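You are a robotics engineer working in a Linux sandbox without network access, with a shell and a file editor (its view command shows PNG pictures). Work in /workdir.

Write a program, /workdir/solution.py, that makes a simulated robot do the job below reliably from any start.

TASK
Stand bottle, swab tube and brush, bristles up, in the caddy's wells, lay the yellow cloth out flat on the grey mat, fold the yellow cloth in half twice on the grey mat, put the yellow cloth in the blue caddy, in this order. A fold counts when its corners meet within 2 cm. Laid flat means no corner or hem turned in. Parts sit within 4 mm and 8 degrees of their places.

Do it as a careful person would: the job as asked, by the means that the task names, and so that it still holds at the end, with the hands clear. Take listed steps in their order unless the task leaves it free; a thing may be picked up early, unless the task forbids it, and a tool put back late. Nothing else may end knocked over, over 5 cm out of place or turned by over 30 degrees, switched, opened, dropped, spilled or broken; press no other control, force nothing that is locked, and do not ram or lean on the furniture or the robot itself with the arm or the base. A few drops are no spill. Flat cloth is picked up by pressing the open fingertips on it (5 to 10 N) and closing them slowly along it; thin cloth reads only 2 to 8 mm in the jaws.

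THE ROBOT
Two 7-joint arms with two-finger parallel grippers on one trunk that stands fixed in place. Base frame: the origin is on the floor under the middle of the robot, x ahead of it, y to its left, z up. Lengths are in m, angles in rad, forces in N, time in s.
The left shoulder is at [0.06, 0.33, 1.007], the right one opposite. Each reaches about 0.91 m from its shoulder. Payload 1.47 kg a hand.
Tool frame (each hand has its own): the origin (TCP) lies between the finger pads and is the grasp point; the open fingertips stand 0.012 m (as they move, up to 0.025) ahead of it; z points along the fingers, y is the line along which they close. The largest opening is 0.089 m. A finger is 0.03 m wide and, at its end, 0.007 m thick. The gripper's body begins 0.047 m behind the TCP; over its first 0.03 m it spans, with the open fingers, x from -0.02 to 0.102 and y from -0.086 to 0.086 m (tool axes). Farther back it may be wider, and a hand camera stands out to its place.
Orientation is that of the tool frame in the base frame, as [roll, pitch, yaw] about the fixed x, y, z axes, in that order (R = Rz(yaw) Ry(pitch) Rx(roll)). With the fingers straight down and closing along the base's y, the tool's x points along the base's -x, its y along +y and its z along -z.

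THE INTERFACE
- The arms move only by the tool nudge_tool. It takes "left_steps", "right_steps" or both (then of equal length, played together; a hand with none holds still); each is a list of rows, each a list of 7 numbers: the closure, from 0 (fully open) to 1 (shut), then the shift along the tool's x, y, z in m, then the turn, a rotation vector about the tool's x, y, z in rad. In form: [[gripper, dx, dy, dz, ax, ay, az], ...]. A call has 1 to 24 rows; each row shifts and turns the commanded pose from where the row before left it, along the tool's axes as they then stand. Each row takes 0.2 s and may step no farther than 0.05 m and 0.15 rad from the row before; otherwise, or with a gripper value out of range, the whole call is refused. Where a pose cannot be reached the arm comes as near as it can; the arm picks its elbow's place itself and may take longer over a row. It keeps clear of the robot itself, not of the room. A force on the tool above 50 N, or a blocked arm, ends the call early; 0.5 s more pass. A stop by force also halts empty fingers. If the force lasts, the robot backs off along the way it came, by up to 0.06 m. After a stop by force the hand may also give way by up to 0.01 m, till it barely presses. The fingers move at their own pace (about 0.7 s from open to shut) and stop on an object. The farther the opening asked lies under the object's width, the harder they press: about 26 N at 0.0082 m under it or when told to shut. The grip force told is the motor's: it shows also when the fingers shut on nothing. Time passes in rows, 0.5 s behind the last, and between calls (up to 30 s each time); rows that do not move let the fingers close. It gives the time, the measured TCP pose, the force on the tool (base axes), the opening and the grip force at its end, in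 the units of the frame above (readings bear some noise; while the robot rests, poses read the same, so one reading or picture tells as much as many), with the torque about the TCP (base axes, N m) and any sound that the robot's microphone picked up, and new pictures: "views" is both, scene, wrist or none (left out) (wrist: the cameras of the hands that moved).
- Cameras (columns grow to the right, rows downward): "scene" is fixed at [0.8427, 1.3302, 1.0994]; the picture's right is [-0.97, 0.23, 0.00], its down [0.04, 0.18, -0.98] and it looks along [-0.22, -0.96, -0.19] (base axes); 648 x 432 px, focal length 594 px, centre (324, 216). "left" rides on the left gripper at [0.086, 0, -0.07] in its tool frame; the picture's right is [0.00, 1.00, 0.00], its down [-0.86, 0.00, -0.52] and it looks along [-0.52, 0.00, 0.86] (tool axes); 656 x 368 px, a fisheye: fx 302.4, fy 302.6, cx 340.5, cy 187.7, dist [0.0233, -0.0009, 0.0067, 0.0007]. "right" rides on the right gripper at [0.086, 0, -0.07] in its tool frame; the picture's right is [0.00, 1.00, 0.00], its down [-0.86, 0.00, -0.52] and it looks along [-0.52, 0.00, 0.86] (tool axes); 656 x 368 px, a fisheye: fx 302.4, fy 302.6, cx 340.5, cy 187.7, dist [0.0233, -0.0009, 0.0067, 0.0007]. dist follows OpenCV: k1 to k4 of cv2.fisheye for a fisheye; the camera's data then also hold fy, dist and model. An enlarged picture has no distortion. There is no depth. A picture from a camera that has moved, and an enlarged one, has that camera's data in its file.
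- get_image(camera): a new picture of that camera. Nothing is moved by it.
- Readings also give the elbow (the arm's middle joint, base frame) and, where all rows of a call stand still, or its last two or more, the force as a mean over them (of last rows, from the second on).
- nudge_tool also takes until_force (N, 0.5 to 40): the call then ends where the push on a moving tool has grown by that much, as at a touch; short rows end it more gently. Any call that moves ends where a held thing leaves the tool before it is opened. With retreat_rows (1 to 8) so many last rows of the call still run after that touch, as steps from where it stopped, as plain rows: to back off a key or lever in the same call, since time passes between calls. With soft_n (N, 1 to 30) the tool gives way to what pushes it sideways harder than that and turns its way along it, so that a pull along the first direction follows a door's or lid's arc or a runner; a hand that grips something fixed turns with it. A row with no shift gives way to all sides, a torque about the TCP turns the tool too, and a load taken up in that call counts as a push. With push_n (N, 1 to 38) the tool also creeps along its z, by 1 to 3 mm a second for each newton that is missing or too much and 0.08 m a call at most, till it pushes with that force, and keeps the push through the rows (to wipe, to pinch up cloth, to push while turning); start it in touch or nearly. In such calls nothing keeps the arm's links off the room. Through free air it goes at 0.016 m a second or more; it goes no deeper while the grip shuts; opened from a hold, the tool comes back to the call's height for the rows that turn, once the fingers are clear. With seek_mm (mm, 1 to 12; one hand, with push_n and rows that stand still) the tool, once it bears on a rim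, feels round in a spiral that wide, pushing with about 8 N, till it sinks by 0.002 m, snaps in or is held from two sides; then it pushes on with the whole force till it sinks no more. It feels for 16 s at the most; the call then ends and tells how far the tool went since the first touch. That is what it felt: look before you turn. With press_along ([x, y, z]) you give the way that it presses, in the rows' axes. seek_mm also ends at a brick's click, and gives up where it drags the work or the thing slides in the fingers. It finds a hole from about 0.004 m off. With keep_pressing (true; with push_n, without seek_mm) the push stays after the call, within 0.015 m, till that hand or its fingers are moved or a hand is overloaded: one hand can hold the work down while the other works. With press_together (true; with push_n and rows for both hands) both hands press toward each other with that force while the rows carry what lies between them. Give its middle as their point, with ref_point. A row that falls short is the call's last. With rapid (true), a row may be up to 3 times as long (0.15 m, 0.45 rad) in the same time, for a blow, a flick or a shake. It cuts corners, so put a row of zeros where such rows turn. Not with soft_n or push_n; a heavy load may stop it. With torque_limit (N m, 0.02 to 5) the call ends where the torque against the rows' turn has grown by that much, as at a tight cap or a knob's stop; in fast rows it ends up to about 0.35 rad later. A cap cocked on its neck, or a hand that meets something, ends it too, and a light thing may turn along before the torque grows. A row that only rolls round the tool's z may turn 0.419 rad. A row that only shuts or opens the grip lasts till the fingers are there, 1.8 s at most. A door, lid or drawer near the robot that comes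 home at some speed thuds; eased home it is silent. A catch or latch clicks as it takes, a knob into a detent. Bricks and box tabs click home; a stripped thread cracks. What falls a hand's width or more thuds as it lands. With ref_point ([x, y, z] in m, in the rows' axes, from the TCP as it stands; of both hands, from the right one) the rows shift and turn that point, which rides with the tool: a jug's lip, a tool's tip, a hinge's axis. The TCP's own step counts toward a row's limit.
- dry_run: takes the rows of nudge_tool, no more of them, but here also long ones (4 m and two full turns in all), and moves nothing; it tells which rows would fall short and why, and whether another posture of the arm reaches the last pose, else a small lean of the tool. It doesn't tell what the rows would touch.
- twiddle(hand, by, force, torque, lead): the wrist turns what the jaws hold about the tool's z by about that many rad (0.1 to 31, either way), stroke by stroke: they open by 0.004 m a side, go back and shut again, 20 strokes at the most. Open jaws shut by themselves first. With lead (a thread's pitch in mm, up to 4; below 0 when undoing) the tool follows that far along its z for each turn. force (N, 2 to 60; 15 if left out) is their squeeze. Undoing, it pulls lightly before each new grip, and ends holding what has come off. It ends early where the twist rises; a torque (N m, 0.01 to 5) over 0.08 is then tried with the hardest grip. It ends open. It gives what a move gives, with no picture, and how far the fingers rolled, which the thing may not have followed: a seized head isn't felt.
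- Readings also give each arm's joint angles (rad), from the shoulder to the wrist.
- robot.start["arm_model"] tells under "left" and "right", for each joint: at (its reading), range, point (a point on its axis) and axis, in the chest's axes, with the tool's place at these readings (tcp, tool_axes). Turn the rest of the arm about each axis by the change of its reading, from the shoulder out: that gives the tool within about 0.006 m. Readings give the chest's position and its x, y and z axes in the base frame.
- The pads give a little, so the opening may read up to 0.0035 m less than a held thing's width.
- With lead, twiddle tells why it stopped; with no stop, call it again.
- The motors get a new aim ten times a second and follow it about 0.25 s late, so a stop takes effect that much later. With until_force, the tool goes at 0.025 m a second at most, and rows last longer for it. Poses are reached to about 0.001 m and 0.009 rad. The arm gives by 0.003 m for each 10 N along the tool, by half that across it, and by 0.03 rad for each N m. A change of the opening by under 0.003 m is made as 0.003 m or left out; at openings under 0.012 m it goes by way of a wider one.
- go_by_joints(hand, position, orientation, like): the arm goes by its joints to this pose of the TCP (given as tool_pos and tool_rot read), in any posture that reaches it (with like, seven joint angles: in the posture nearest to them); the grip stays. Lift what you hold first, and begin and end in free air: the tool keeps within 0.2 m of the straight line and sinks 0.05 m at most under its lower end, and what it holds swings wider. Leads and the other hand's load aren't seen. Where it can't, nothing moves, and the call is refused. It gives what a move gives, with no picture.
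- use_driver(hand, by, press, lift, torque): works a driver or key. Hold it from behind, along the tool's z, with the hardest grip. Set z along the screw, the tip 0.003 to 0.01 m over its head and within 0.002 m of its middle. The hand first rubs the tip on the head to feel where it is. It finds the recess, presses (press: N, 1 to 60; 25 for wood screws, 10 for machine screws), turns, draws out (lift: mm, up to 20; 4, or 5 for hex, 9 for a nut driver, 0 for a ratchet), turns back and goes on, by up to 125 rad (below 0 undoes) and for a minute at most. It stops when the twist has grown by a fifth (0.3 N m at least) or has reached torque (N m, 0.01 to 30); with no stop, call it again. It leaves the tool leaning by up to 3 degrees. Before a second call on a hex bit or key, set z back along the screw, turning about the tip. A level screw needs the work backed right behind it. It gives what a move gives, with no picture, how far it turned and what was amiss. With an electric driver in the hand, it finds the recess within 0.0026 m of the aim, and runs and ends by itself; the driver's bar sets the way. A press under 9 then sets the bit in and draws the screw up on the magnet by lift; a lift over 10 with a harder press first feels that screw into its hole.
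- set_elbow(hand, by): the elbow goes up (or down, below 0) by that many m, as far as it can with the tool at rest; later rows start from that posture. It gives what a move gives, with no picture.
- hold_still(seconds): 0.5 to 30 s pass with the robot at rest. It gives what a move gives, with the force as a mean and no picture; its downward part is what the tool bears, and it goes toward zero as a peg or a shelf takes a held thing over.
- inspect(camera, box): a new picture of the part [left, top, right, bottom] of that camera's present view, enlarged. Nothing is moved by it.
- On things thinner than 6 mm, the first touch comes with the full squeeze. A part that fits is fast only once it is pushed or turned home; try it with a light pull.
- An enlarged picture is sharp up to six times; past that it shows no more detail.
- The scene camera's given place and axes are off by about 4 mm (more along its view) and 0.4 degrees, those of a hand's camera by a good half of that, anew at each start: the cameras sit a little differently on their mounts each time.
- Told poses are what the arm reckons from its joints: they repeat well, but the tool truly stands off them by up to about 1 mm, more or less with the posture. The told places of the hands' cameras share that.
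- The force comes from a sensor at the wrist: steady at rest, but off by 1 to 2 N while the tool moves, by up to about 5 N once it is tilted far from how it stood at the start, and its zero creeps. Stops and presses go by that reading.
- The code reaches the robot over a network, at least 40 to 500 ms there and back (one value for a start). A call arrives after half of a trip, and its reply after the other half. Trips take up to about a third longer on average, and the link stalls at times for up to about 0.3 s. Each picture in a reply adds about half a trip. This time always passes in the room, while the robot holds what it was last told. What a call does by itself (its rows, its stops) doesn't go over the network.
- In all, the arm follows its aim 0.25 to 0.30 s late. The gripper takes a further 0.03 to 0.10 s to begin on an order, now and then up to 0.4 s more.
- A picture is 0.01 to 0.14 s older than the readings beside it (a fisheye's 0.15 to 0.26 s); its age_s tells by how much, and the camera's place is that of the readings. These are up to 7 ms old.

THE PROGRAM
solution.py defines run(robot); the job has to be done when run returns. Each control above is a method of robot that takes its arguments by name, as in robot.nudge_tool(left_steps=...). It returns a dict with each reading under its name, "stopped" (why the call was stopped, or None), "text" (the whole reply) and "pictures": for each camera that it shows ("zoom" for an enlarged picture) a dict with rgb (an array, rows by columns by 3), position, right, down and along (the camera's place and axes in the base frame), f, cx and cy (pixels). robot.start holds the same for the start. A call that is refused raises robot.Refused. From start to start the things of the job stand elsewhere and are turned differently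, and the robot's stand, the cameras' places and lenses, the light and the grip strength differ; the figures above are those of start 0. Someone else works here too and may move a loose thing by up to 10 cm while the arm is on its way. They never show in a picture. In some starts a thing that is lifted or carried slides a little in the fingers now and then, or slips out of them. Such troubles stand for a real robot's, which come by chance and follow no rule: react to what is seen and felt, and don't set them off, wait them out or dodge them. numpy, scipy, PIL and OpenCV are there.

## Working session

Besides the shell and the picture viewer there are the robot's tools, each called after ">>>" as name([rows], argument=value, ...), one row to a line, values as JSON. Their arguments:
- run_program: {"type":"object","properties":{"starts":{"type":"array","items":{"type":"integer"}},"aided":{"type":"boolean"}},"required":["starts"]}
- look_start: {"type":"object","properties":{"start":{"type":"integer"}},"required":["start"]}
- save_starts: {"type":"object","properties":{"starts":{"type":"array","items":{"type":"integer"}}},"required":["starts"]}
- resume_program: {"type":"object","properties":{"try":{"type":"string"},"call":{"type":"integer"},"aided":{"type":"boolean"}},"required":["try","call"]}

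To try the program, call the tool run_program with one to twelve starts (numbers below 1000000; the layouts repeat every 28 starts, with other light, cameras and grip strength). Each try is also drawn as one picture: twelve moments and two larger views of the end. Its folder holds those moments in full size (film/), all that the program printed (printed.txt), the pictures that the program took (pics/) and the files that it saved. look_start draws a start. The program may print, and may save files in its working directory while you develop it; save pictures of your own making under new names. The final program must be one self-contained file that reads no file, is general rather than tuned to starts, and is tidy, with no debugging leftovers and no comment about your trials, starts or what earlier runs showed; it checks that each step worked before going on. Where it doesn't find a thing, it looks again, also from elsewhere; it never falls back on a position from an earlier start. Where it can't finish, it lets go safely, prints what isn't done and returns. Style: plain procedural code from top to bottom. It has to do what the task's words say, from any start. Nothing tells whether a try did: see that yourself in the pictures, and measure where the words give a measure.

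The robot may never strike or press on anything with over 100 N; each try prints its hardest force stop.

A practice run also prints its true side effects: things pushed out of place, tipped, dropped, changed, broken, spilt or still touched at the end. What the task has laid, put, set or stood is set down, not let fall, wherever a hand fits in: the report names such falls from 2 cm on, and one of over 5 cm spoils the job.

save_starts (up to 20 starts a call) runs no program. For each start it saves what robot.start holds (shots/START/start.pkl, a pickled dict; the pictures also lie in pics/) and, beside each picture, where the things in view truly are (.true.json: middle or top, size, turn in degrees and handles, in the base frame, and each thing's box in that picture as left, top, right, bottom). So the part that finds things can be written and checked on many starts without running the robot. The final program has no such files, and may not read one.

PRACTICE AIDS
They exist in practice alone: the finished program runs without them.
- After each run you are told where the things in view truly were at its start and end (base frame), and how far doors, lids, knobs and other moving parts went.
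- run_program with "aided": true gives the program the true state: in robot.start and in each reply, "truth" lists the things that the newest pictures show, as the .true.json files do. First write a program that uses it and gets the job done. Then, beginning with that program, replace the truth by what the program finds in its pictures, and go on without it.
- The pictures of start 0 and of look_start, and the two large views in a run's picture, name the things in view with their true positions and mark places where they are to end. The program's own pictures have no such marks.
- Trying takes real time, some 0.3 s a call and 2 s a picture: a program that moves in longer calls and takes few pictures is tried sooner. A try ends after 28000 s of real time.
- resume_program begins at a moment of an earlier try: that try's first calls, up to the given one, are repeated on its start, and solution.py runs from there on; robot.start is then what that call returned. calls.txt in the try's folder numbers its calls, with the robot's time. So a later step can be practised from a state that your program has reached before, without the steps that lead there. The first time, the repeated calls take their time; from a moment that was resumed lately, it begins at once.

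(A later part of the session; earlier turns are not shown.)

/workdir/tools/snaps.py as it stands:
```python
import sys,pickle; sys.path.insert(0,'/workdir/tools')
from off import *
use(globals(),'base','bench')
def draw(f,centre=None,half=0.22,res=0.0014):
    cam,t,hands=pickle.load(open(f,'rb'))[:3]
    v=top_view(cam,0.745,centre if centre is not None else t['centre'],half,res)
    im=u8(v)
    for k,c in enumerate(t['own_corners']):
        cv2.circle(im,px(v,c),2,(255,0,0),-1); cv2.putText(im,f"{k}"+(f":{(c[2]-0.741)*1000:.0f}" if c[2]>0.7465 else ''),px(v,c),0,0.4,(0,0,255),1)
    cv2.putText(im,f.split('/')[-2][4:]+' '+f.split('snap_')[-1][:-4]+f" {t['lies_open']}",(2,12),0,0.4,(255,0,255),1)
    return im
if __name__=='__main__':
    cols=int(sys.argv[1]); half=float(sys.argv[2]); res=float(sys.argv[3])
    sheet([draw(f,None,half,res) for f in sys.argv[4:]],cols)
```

```bash
cd /workdir; cat > tools/lg.sh <<'EOF'
#!/bin/bash
# lg.sh RUN pattern starts...
r=$1; pat=$2; shift; shift
for s in "$@"; do echo "=== $s"; grep -E "$pat" runs/${r}_start$s/log.txt | sed 's/np.float64//g; s/array//g; s/  */ /g' | cut -c1-170; done
EOF
chmod +x tools/lg.sh; tools/lg.sh 044 "^\{|@..o|@fold|@patt|pinched|real|FAIL" 0 4 6 9 13 14 17 19 | grep -v "@01o"; python3 tools/snaps.py 10 0.2 0.0021 $(for s in 5 11 26 27 6 17 14 ; do ls runs/044_start$s/snap_*[ok].pkl | tail -n +2 | head -8; done)
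```

```text
=== 0
{'h': 0.004, 'd': 0.074, 'end': 0.1}
 pinched left 0.036000000000000004 0.0027
 pinched right 0.036000000000000004 0.002
 @03o open 0.98 top 0.754 [[834,232,5],[840,-61,9],[560,-68,3],[570,201,3]] 
 @04o open 1.0 top 0.749 [[806,252,5],[839,-41,9],[549,-70,3],[541,197,3]] 
 @05o open 1.0 top 0.751 [[835,244,4],[850,-51,8],[558,-65,3],[563,204,3]] 
 @06o open 0.51 top 0.762 [[721,229,22],[726,-66,10],[719,-65,7],[705,211,14]] {'03': 25, '12': 8}
 pinched left 0.033 0.0073
 @folded open 0.27 top 0.767 [[716,-80,8],[726,-66,9],[719,-66,6],[699,-55,8]] {'01': 17, '02': 14, '03': 30, '12': 8, '13': 29, '23': 23}
 @patted open 0.27 top 0.765 [[716,-80,8],[726,-66,8],[719,-66,5],[701,-52,8]] {'01': 17, '02': 15, '03': 32, '12': 8, '13': 29, '23': 23}
 @08o open 0.27 top 0.765 [[716,-80,8],[726,-66,8],[719,-66,5],[701,-52,8]] {'01': 17, '02': 15, '03': 32, '12': 8, '13': 29, '23': 23}
 pinched right 0.046 0.0047
 @09o open 0.35 top 0.78 [[705,-312,5],[716,-293,7],[760,-120,31],[691,-292,8]] {'01': 22, '03': 25, '13': 25}
real 1026.433436870575
=== 4
{'h': 0.018, 'd': 0.074, 'end': 0.1}
 pinched left 0.036000000000000004 0.0023
 pinched right 0.036000000000000004 0.0021
 @03o open 0.98 top 0.759 [[841,230,3],[838,-63,3],[548,-64,3],[560,216,3]] 
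 @04o open 1.0 top 0.748 [[836,236,3],[835,-59,3],[541,-62,3],[541,235,4]] 
 @05o open 0.52 top 0.755 [[728,235,7],[730,-61,6],[724,-66,7],[725,230,3]] {'03': 7, '12': 8}
 pinched left 0.033 0.0023
 pinched left 0.033 0.0027
 pinched left 0.04 0.0032
real 846.3072354793549
=== 6
{'h': 0.004, 'd': 0.1, 'end': 0.1}
 pinched left 0.036000000000000004 0.0
 pinched left 0.045 0.0
 pinched left 0.055 0.0027
 pinched right 0.036000000000000004 0.0021
 @03o open 0.97 top 0.76 [[825,266,3],[848,-29,6],[569,-52,20],[574,197,3]] 
 @04o open 0.98 top 0.749 [[826,266,3],[848,-29,6],[558,-60,4],[578,198,3]] 
 @05o open 0.99 top 0.751 [[847,249,3],[859,-48,6],[565,-63,6],[592,193,3]] 
 @06o open 0.52 top 0.755 [[727,228,3],[732,-68,8],[726,-72,5],[724,214,3]] {'03': 14, '12': 8}
 pinched left 0.033 0.006
 @folded open 0.27 top 0.77 [[701,30,13],[733,-64,8],[728,-70,5],[641,70,26]] {'12': 8}
 @patted open 0.27 top 0.77 [[701,30,13],[733,-64,7],[728,-70,5],[641,70,26]] {'12': 8}
 @08o open 0.27 top 0.77 [[701,30,13],[733,-64,7],[728,-70,5],[641,70,26]] {'12': 8}
 pinched right 0.046 0.0072
 @09o open 0.25 top 0.777 [[690,-230,17],[713,-320,15],[710,-321,6],[631,-180,28]] {'12': 10}
real 1205.5381741523743
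=== 9
{'h': 0.018, 'd': 0.1, 'end': 0.1}
 pinched left 0.036000000000000004 0.0029
 pinched right 0.036000000000000004 0.002
 @03o open 0.98 top 0.759 [[839,283,5],[839,-10,10],[551,-8,3],[559,270,3]] 
 @04o open 1.0 top 0.75 [[839,283,5],[839,-10,10],[546,-12,3],[549,286,3]] 
 @05o open 0.52 top 0.759 [[724,276,19],[730,-18,11],[728,-18,7],[723,276,13]] {'03': 6, '12': 4}
 pinched left 0.033 0.0052
 @folded open 0.27 top 0.765 [[715,-35,4],[731,-16,7],[729,-16,4],[713,-24,9]] {'01': 25, '02': 24, '03': 12, '12': 4, '13': 20, '23': 19}
 @patted open 0.27 top 0.764 [[716,-35,4],[731,-16,7],[729,-16,4],[716,-25,9]] {'01': 24, '02': 23, '03': 11, '12': 4, '13': 18, '23': 17}
 @07o open 0.27 top 0.764 [[716,-35,4],[731,-16,7],[729,-16,4],[716,-25,9]] {'01': 24, '02': 23, '03': 11, '12': 4, '13': 18, '23': 17}
 pinched right 0.046 0.0029
 @08o open 0.34 top 0.78 [[693,-273,6],[709,-250,5],[765,-63,21],[700,-265,5]] {'01': 28, '03': 11, '13': 17}
real 1026.9965150356293
=== 13
{'h': 0.004, 'd': 0.074, 'end': 0.0}
 pinched left 0.036000000000000004 0.0028
 pinched right 0.036000000000000004 0.0024
 @03o open 0.84 top 0.76 [[790,-42,3],[639,-105,6],[598,187,3],[858,205,3]] 
 pinched right 0.033 0.0028
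 pinched left 0.033 0.0015
 @04o open 0.97 top 0.751 [[843,-71,3],[564,-62,9],[562,222,3],[843,214,11]] 
 @05o open 1.0 top 0.751 [[835,-82,3],[545,-83,11],[541,211,3],[829,206,11]] 
 @06o open 1.0 top 0.752 [[850,-81,3],[556,-85,12],[547,209,3],[842,214,8]] 
 @07o open 0.52 top 0.755 [[727,-70,11],[722,-67,3],[726,227,6],[729,225,11]] {'01': 10, '23': 6}
 pinched left 0.033 0.0064
 @folded open 0.26 top 0.766 [[727,-70,12],[722,-68,3],[718,-68,23],[721,-73,14]] {'01': 10, '02': 14, '03': 7, '12': 20, '13': 12, '23': 11}
 @patted open 0.26 top 0.762 [[727,-70,7],[725,-69,3],[721,-71,16],[724,-74,9]] {'01': 5, '02': 11, '03': 5, '12': 14, '13': 8, '23': 8}
 @09o open 0.26 top 0.762 [[727,-70,7],[725,-69,3],[721,-71,16],[724,-74,9]] {'01': 5, '02': 11, '03': 5, '12': 14, '13': 8, '23': 8}
 pinched right 0.046 0.0041
 @10o open 0.27 top 0.763 [[713,-300,6],[711,-296,5],[708,-314,11],[711,-312,6]] {'01': 5, '02': 16, '03': 12, '12': 19, '13': 16, '23': 6}
real 1332.7196907997131
=== 14
{'h': 0.018, 'd': 0.074, 'end': 0.0}
 pinched left 0.036000000000000004 0.0023
 pinched right 0.036000000000000004 0.002
 @03o open 0.97 top 0.757 [[836,240,7],[842,-54,7],[549,-63,3],[559,219,3]] 
 @04o open 1.0 top 0.751 [[836,240,8],[842,-54,7],[548,-63,3],[547,234,4]] 
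 @05o open 0.52 top 0.755 [[727,233,6],[731,-63,8],[726,-67,6],[714,228,3]] {'03': 14, '12': 7}
 pinched left 0.033 0.0029
 pinched left 0.033 0.0035
 pinched left 0.04 0.0035
real 923.8323481082916
=== 17
{'h': 0.03, 'd': 0.074, 'end': 0.0}
 pinched left 0.036000000000000004 0.0024
 pinched right 0.036000000000000004 0.0041
 @03o open 0.61 top 0.772 [[796,133,3],[638,-111,4],[694,-10,4],[534,213,3]] 
 pinched left 0.036000000000000004 0.0024
 pinched right 0.036000000000000004 0.0
 pinched right 0.045 0.0024
 @05o open 0.99 top 0.758 [[851,221,3],[840,-73,3],[550,-60,3],[572,218,3]] 
 @06o open 1.0 top 0.754 [[818,247,3],[835,-48,4],[543,-66,3],[535,222,3]] 
 @07o open 1.0 top 0.755 [[845,244,3],[857,-54,4],[560,-66,3],[559,222,3]] 
 @08o open 0.52 top 0.753 [[731,231,9],[732,-65,9],[729,-67,8],[716,218,10]] {'03': 20, '12': 4}
 pinched left 0.033 0.0044
 @folded open 0.26 top 0.765 [[729,-76,15],[731,-65,9],[729,-66,8],[658,8,16]] {'01': 13, '02': 12, '12': 2}
 @patted open 0.26 top 0.765 [[729,-76,13],[731,-65,8],[729,-67,7],[658,8,16]] {'01': 12, '02': 11, '12': 3}
 @10o open 0.26 top 0.765 [[729,-76,13],[731,-65,8],[729,-67,7],[658,8,16]] {'01': 12, '02': 11, '12': 3}
 pinched right 0.046 0.0041
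 @11o open 0.25 top 0.774 [[697,-338,16],[694,-329,8],[701,-320,10],[640,-241,17]] {'01': 12, '02': 19, '12': 12}
real 1441.2087960243225
=== 19
{'h': 0.004, 'd': 0.1, 'end': 0.0}
 pinched left 0.036000000000000004 0.0024
 pinched right 0.036000000000000004 0.0004
 pinched right 0.045 0.0027
 @03o open 0.99 top 0.758 [[857,198,3],[834,-98,4],[558,-66,3],[571,210,3]] 
 @04o open 1.0 top 0.749 [[853,203,3],[833,-93,5],[544,-75,3],[557,222,3]] 
 @05o open 1.0 top 0.747 [[861,209,3],[844,-87,3],[549,-72,3],[565,224,3]] 
 @06o open 0.52 top 0.751 [[731,232,11],[730,-65,7],[728,-67,7],[729,230,8]] {'03': 4, '12': 3}
 pinched left 0.033 0.0024
 pinched left 0.033 0.0024
 pinched left 0.04 0.0088
 @folded open 0.29 top 0.774 [[713,-69,9],[730,-64,7],[728,-67,7],[629,94,33]] {'01': 18, '02': 15, '12': 4}
 @patted open 0.29 top 0.774 [[713,-69,8],[730,-64,7],[728,-67,7],[629,94,33]] {'01': 18, '02': 15, '12': 4}
 @08o open 0.29 top 0.774 [[713,-69,8],[730,-64,7],[728,-67,7],[629,94,33]] {'01': 18, '02': 15, '12': 4}
 pinched right 0.046 0.0027
 @09o open 0.27 top 0.777 [[696,-316,13],[708,-300,11],[712,-296,10],[620,-162,37]] {'01': 20, '02': 26, '12': 6}
real 1245.0792636871338
```

View /workdir/out/t.jpg

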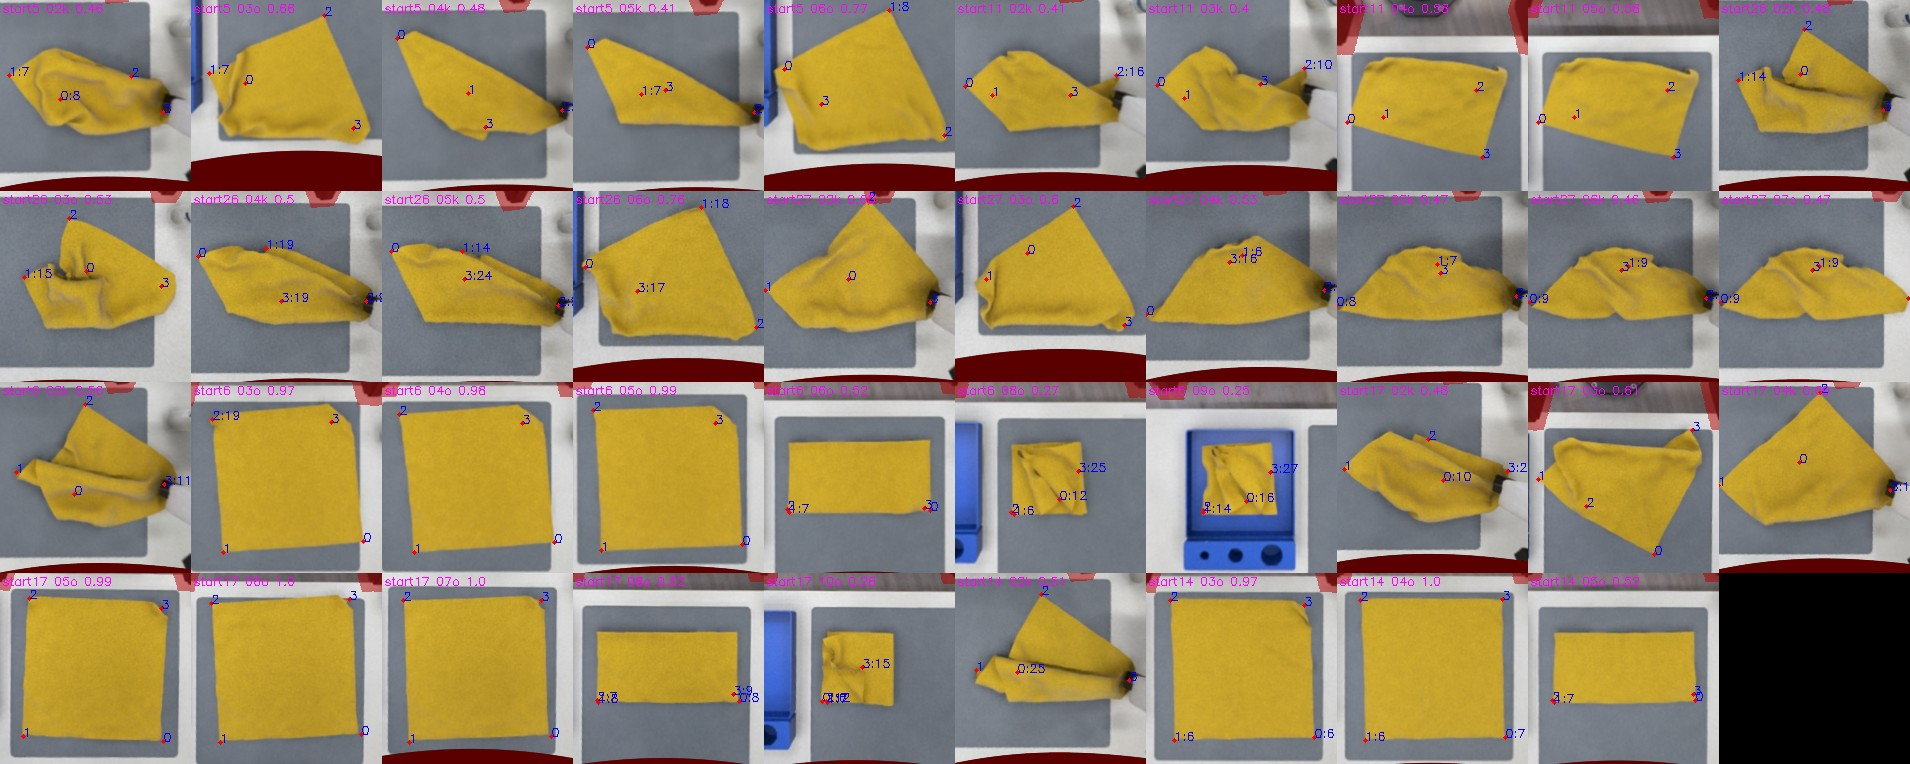

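```bash
cd /workdir; sed -n '88,104p' runs/043_start22/calls.txt | cut -c1-110; tail -3 runs/043_start22/calls.txt | cut -c1-110; wc -l runs/043_start22/calls.txt; grep -n "get_image" runs/044_start19/calls.txt | cut -c1-60 | tail -14
```

```text
88 187.3 s inspect
89 189.7 s nudge_tool
90 189.8 s inspect
91 191.4 s nudge_tool
92 193.2 s nudge_tool
93 193.3 s inspect
94 196.9 s nudge_tool
95 200.8 s nudge_tool
96 201.0 s get_image
97 204.1 s nudge_tool
98 208.4 s go_by_joints
99 212.7 s nudge_tool
100 214.1 s nudge_tool
101 215.9 s nudge_tool
102 217.1 s nudge_tool
103 222.2 s nudge_tool
104 225.9 s nudge_tool
113 238.9 s nudge_tool
114 242.0 s nudge_tool
115 242.2 s get_image
115 runs/043_start22/calls.txt
92:92 180.2 s get_image
95:95 189.2 s get_image
112:112 237.5 s get_image
115:115 244.0 s get_image
124:124 256.4 s get_image
133:133 268.8 s get_image
140:140 281.5 s get_image
144:144 287.8 s get_image
149:149 294.6 s get_image
152:152 301.6 s get_image
154:154 304.4 s get_image
156:156 307.3 s get_image
165:165 324.0 s get_image
167:167 326.9 s get_image
```

```bash
cd /workdir && ls && ls src tools && wc -l src/*.py && cat src/base.py
```

```text
out
pics
runs
shots
solution.py
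src
start0
tools
src:
base.py
bench.py
c1.py
c10.py
c11.py
c2.py
c3.py
c4.py
c5.py
c6.py
c7.py
c8.py
c9.py
cdev.py
cloth_move.py
cloth_see.py
dev.py
e1.py
e2.py
e3.py
e4.py
e5.py
e6.py
items.py
old_cloth_move.py
old_cloth_move2.py

tools:
build.py
corn.py
geo.py
kin.py
lg.sh
mont.py
off.py
snaps.py
summ.py
sv.py
t1.py
   327 src/base.py
   186 src/bench.py
    44 src/c1.py
    48 src/c10.py
    29 src/c11.py
    42 src/c2.py
    23 src/c3.py
    21 src/c4.py
    23 src/c5.py
    33 src/c6.py
    18 src/c7.py
    19 src/c8.py
    16 src/c9.py
    40 src/cdev.py
   413 src/cloth_move.py
   139 src/cloth_see.py
    34 src/dev.py
    26 src/e1.py
    24 src/e2.py
    16 src/e3.py
    17 src/e4.py
    12 src/e5.py
     9 src/e6.py
   469 src/items.py
   130 src/old_cloth_move.py
   397 src/old_cloth_move2.py
  2555 total
"""Stand bottle, swab tube and brush in the caddy, then spread, fold and put away the yellow cloth."""
import cv2
import numpy as np
from scipy import ndimage, optimize
from scipy.spatial.transform import Rotation as Rot

HANDS = ("left", "right")
SIGN = {"left": 1, "right": -1}
SHOULDER = {"left": np.array([0.06, 0.33, 1.007]), "right": np.array([0.06, -0.33, 1.007])}
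UP = np.array([0.0, 0.0, 1.0])
OPEN = 0.089
CAMERA = np.array([0.086, 0.0, -0.07])  # a hand camera's place in its tool frame
LOOK_TILT = 0.545  # the tool's lean at which its camera looks straight down

NOW = {}  # the newest readings
GRIP = {}  # the closure last asked of each hand
RIG = {}  # the robot and what has been measured of its cameras
WORLD = {}  # what has been measured of the bench


class Trouble(Exception):
    """A step cannot be finished."""


# ---------------------------------------------------------------- geometry

def vec(*parts):
    return np.hstack(parts).astype(float)


def norm(v):
    return float(np.linalg.norm(v))


def unit(v):
    return np.asarray(v, float) / max(norm(v), 1e-9)


def toward(angle):
    return np.array([np.cos(angle), np.sin(angle)])


def bearing(v):
    return float(np.arctan2(v[1], v[0]))


def wrap(angle):
    return (angle + np.pi) % (2 * np.pi) - np.pi


def cross(a, b):
    return a[..., 0] * b[..., 1] - a[..., 1] * b[..., 0]


def rotv(v):
    return Rot.from_rotvec(v).as_matrix()


def lean(heading, tilt):
    """Tool axes with the camera toward heading, the fingers leaning that way by tilt and closing level."""
    return rotv([0, 0, heading]) @ rotv([0, -tilt, 0]) @ np.diag([1.0, -1.0, -1.0])


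def outward(hand, xy):
    return bearing(np.asarray(xy)[:2] - SHOULDER[hand][:2])


def spare_reach(hand, p, R):
    """How far the arm is from being stretched out at this tool pose."""
    back = p - 0.247 * R[:, 2] - SHOULDER[hand]
    return 0.649 - norm(back - 0.076 * unit(back - (back @ R[:, 2]) * R[:, 2]))


def tip_ahead(opening):
    """How far the fingertips stand ahead of the TCP."""
    return float(np.interp(opening, [0, 0.022, 0.045, 0.067, OPEN], [0.0246, 0.025, 0.0236, 0.0195, 0.0123]))


def tip_drop(R, opening):
    """How far the fingertips' lowest corner lies under the TCP."""
    return -R[2, 2] * tip_ahead(opening) + 0.015 * abs(R[2, 0])


def closure(opening):
    return 1 - opening / OPEN


def gap_to_segment(p, a, b):
    t = np.clip((p - a) @ (b - a) / max((b - a) @ (b - a), 1e-12), 0, 1)
    return np.linalg.norm(p - a - np.multiply.outer(t, b - a), axis=-1)


# ---------------------------------------------------------------- motion

def call(name, **args):
    reply = getattr(RIG["robot"], name)(**args)
    NOW.update(reply)
    return reply


def pose(hand):
    return vec(NOW[hand + "_tool_pos"]), Rot.from_euler("xyz", NOW[hand + "_tool_rot"]).as_matrix()


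def width(hand):
    return NOW[hand + "_gripper_width"]


def play(rows, **options):
    """Play rows for one or both hands; returns why they were stopped, or None."""
    total = len(next(iter(rows.values())))
    size = int(np.ceil(total / np.ceil(total / 24)))
    for k in range(0, total, size):
        part = {h + "_steps": np.array(rows[h][k:k + size], float).tolist() for h in rows}
        if call("nudge_tool", **part, **options)["stopped"]:
            break
    return NOW["stopped"]


def move(paths, step=0.045, turn=0.14, rest=0, **options):
    """Follow paths, hand -> [(position, axes), ...]; two hands pass their n-th poses together."""
    at = {h: pose(h) for h in paths}
    rows = {h: [] for h in paths}
    for k in range(max(len(path) for path in paths.values())):
        goal = {h: path[min(k, len(path) - 1)] for h, path in paths.items()}
        spin = {h: Rot.from_matrix(at[h][1].T @ goal[h][1]).as_rotvec() for h in paths}
        n = int(max(max(norm(goal[h][0] - at[h][0]) / step, norm(spin[h]) / turn) for h in paths)) + 1
        for h in paths:
            p, R = at[h]
            for _ in range(n):
                rows[h].append([GRIP[h], *(R.T @ (goal[h][0] - p) / n), *(spin[h] / n)])
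                R = R @ rotv(spin[h] / n)
            at[h] = goal[h]
    for h in paths:
        rows[h] += [[GRIP[h], 0, 0, 0, 0, 0, 0]] * rest
    return play(rows, **options)


def go(hand, p, R=None, **options):
    return move({hand: [(p, pose(hand)[1] if R is None else R)]}, **options)


def shift(hand, by, **options):
    return go(hand, pose(hand)[0] + by, **options)


def jaws(hands, to, rows=1, **options):
    """Bring the closure of one hand, or of several, to a value in so many rows."""
    steps = {}
    for h in [hands] if isinstance(hands, str) else hands:
        steps[h] = [[g, 0, 0, 0, 0, 0, 0] for g in np.linspace(GRIP[h], to, rows + 1)[1:]]
        GRIP[h] = to
    return play(steps, **options)


def within_reach(hand, p, R):
    """p, drawn toward the shoulder as far as the arm needs."""
    p = vec(p)
    while spare_reach(hand, p, R) < 0.012 and norm((p - SHOULDER[hand])[:2]) > 0.3:
        p[:2] -= 0.004 * toward(outward(hand, p))
    return p


def twist(hand, p, R):
    """How far the camera's side is turned from pointing away from the shoulder."""
    return wrap(bearing(np.cross(UP, R[:, 1])) - outward(hand, p))


def unwind(hand, p, R):
    """Go to a pose by the joints, into the plain posture: elbow up, wrist untwisted."""
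    like = [-SIGN[hand] * outward(hand, p), 0.1, 0.0, 2.0, 0.0, 0.8, SIGN[hand] * twist(hand, p, R)]
    try:
        call("go_by_joints", hand=hand, position=p.tolist(), orientation=Rot.from_matrix(R).as_euler("xyz").tolist(), like=like)
    except RIG["robot"].Refused:
        go(hand, p, R)


def travel(hand, p, R, over=0.17, **options):
    """Go to a pose by a way that keeps the TCP so far over the bench between its ends."""
    p0, R0 = pose(hand)
    z = WORLD["table"] + over
    way = [(within_reach(hand, vec(p0[:2], z), R0), R0)] if p0[2] < z - 0.005 else []
    high = within_reach(hand, vec(p[:2], max(p[2], z)), R)
    last = [(p, R)] if norm(p - high) > 0.001 else []
    if abs(twist(hand, p, R)) < 1.7 and abs(twist(hand, p, R) - twist(hand, p0, R0)) < 2.4:
        if move({hand: way + [(high, R)] + last}, **options) or norm(pose(hand)[0] - p) < 0.01:
            return NOW["stopped"]
        print('travel fell short', hand, pose(hand)[0], p, NOW[hand + "_joint angles"])  # DEV
        p0, R0 = pose(hand)
        way = [(within_reach(hand, vec(p0[:2], z), R0), R0)] if p0[2] < z - 0.005 else []
    if way:
        move({hand: way})
    unwind(hand, high, R)
    return move({hand: [(p, R)]}, **options)


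def view_pose(hand, xy, height, heading=None):
    """The tool pose that puts the hand's camera so high over xy, or as near as the arm reaches."""
    R = lean(outward(hand, xy) if heading is None else heading, LOOK_TILT)
    return within_reach(hand, vec(xy[:2], WORLD["table"] + height) - R @ CAMERA, R), R


def park_pose(hand):
    xy = vec(0.50, 0.50 if hand == "left" else -0.36)
    return vec(xy, WORLD["table"] + 0.26), lean(0, LOOK_TILT)


def park(hand, plain=False):
    """Send a hand to its own side; its arm is untwisted there if asked, or if it needs it."""
    if norm(pose(hand)[0] - park_pose(hand)[0]) > 0.02:
        travel(hand, *park_pose(hand))
    joints = NOW[hand + "_joint angles"]
    print('park', hand, joints)  # DEV
    if plain or max(abs(joints[2]), abs(joints[4]), abs(joints[6])) > 1.6:
        unwind(hand, *park_pose(hand))


def other(hand):
    return "right" if hand == "left" else "left"


def make_room(hand, xy):
    """Send the other hand away if it is near where this one is going."""
    if gap_to_segment(pose(other(hand))[0][:2], pose(hand)[0][:2], xy[:2]) < 0.36:
        park(other(hand))


# ---------------------------------------------------------------- pictures

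def picture(hand):
    """A picture from a hand at rest, with the measured error of its mount taken out."""
    cam = dict(call("get_image", camera=hand)["pictures"][hand], tool=pose(hand), opening=width(hand))
    return corrected(cam, RIG[hand])


def corrected(cam, error):
    """error: the camera's shift and turn in the tool frame and the share by which its focal length is off."""
    R = cam["tool"][1]
    turn = rotv(R @ error[3:6])
    out = dict(cam, position=cam["position"] + R @ error[:3], f=cam["f"] * (1 + error[6]), fy=cam["fy"] * (1 + error[6]))
    out.update({k: turn @ cam[k] for k in ("right", "down", "along")})
    return out


def look(hand, xy, height, heading=None):
    make_room(hand, xy)
    GRIP[hand] = 0.0
    travel(hand, *view_pose(hand, xy, height, heading), over=min(0.17, height - 0.104), rest=2)
    return picture(hand)


def project(cam, points):
    d = np.asarray(points, float) - cam["position"]
    x, y, z = d @ cam["right"], d @ cam["down"], d @ cam["along"]
    r = np.hypot(x, y)
    a = np.arctan2(r, z)
    s = a * np.polyval([*cam["dist"][::-1], 1], a * a) / np.maximum(r, 1e-9)
    return np.stack([cam["cx"] + cam["f"] * x * s, cam["cy"] + cam["fy"] * y * s], -1)


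def clear_view(cam):
    """The pixels that the hand's own fingers do not hide."""
    mask = np.ones(cam["rgb"].shape[:2], np.uint8)
    p, R = cam["tool"]
    half, tip = cam["opening"] / 2, tip_ahead(cam["opening"])
    for side in (-1, 1):
        for x, y0, y1, z0, z1 in ((0.017, -0.002, 0.01, tip - 0.03, tip + 0.002), (0.018, -0.002, 0.016, tip - 0.06, tip - 0.022),
                                  (0.022, -0.002, 0.04, tip - 0.09, tip - 0.045)):
            box = np.array([[a, side * (half + b), c] for a in (-x, x) for b in (y0, y1) for c in (z0, z1)])
            cv2.fillConvexPoly(mask, cv2.convexHull(project(cam, p + box @ R.T).astype(np.int32)), 0)
    v, u = np.indices(mask.shape)
    mask[np.hypot(u - cam["cx"], v - cam["cy"]) > 1.08 * cam["f"]] = 0
    return mask


def balanced(cam):
    """The picture scaled so that the white bench reads about 1 in each colour."""
    rgb = cv2.GaussianBlur(cam["rgb"], (0, 0), 0.6).astype(np.float32)
    flat = rgb[::3, ::3].reshape(-1, 3)
    pale = flat[flat.min(1) > 0.68 * flat.max(1)]
    return rgb / pale[pale.sum(1) >= np.percentile(pale.sum(1), 85)].mean(0)


def top_view(cam, z, centre, half, res):
    """The picture as a map of the level plane at z: rows go along x, columns along y."""
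    half = np.broadcast_to(half, 2)
    origin = np.asarray(centre)[:2] - half
    X, Y = np.meshgrid(*(origin[i] + res * np.arange(int(2 * half[i] / res) + 1) for i in range(2)), indexing="ij")
    uv = project(cam, np.dstack([X, Y, np.full_like(X, z)])).astype(np.float32)
    rgb = cv2.remap(balanced(cam), uv, None, cv2.INTER_LINEAR)
    seen = cv2.remap(clear_view(cam), uv, None, cv2.INTER_NEAREST) > 0
    return {"rgb": rgb, "seen": seen, "origin": origin, "res": res, "z": z, "eye": cam["position"]}


def places(view, mask):
    return view["origin"] + view["res"] * np.argwhere(mask)


def sample(view, layer, xy):
    index = np.moveaxis((np.asarray(xy) - view["origin"]) / view["res"], -1, 0)
    return ndimage.map_coordinates(np.asarray(layer, np.float32), index, order=1)


def coloured(view, colour):
    hue, sat, val = cv2.split(cv2.cvtColor(view["rgb"], cv2.COLOR_RGB2HSV))
    mid, span, least = {"red": (0, 16, 0.4), "brown": (32, 16, 0.3), "yellow": (45, 17, 0.3), "cloth": (48, 8, 0.62),
                        "green": (135, 35, 0.25), "blue": (220, 22, 0.35)}[colour]
    return view["seen"] & (np.abs((hue - mid + 180) % 360 - 180) < span) & (sat > least) & (val > 0.1)


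def patches(view, mask, least):
    """The connected parts of a mask that cover at least so many square metres, largest first."""
    labels, count = ndimage.label(mask)
    areas = np.bincount(labels.ravel(), minlength=count + 1)[1:] * view["res"] ** 2
    return [labels == k + 1 for k in np.argsort(-areas) if areas[k] >= least]


def opened(view, mask, size):
    n = 2 * int(size / view["res"] / 2) + 1
    return cv2.morphologyEx(mask.astype(np.uint8), cv2.MORPH_OPEN, cv2.getStructuringElement(cv2.MORPH_ELLIPSE, (n, n))) > 0


def box_of(points):
    """Middle, direction of the long side, length and breadth of the least rectangle round points."""
    c = cv2.boxPoints(cv2.minAreaRect((points * 1000).astype(np.float32))).astype(float) / 1000
    a, b = sorted((c[1] - c[0], c[2] - c[1]), key=norm, reverse=True)
    return c.mean(0), unit(a), norm(a), norm(b)
```

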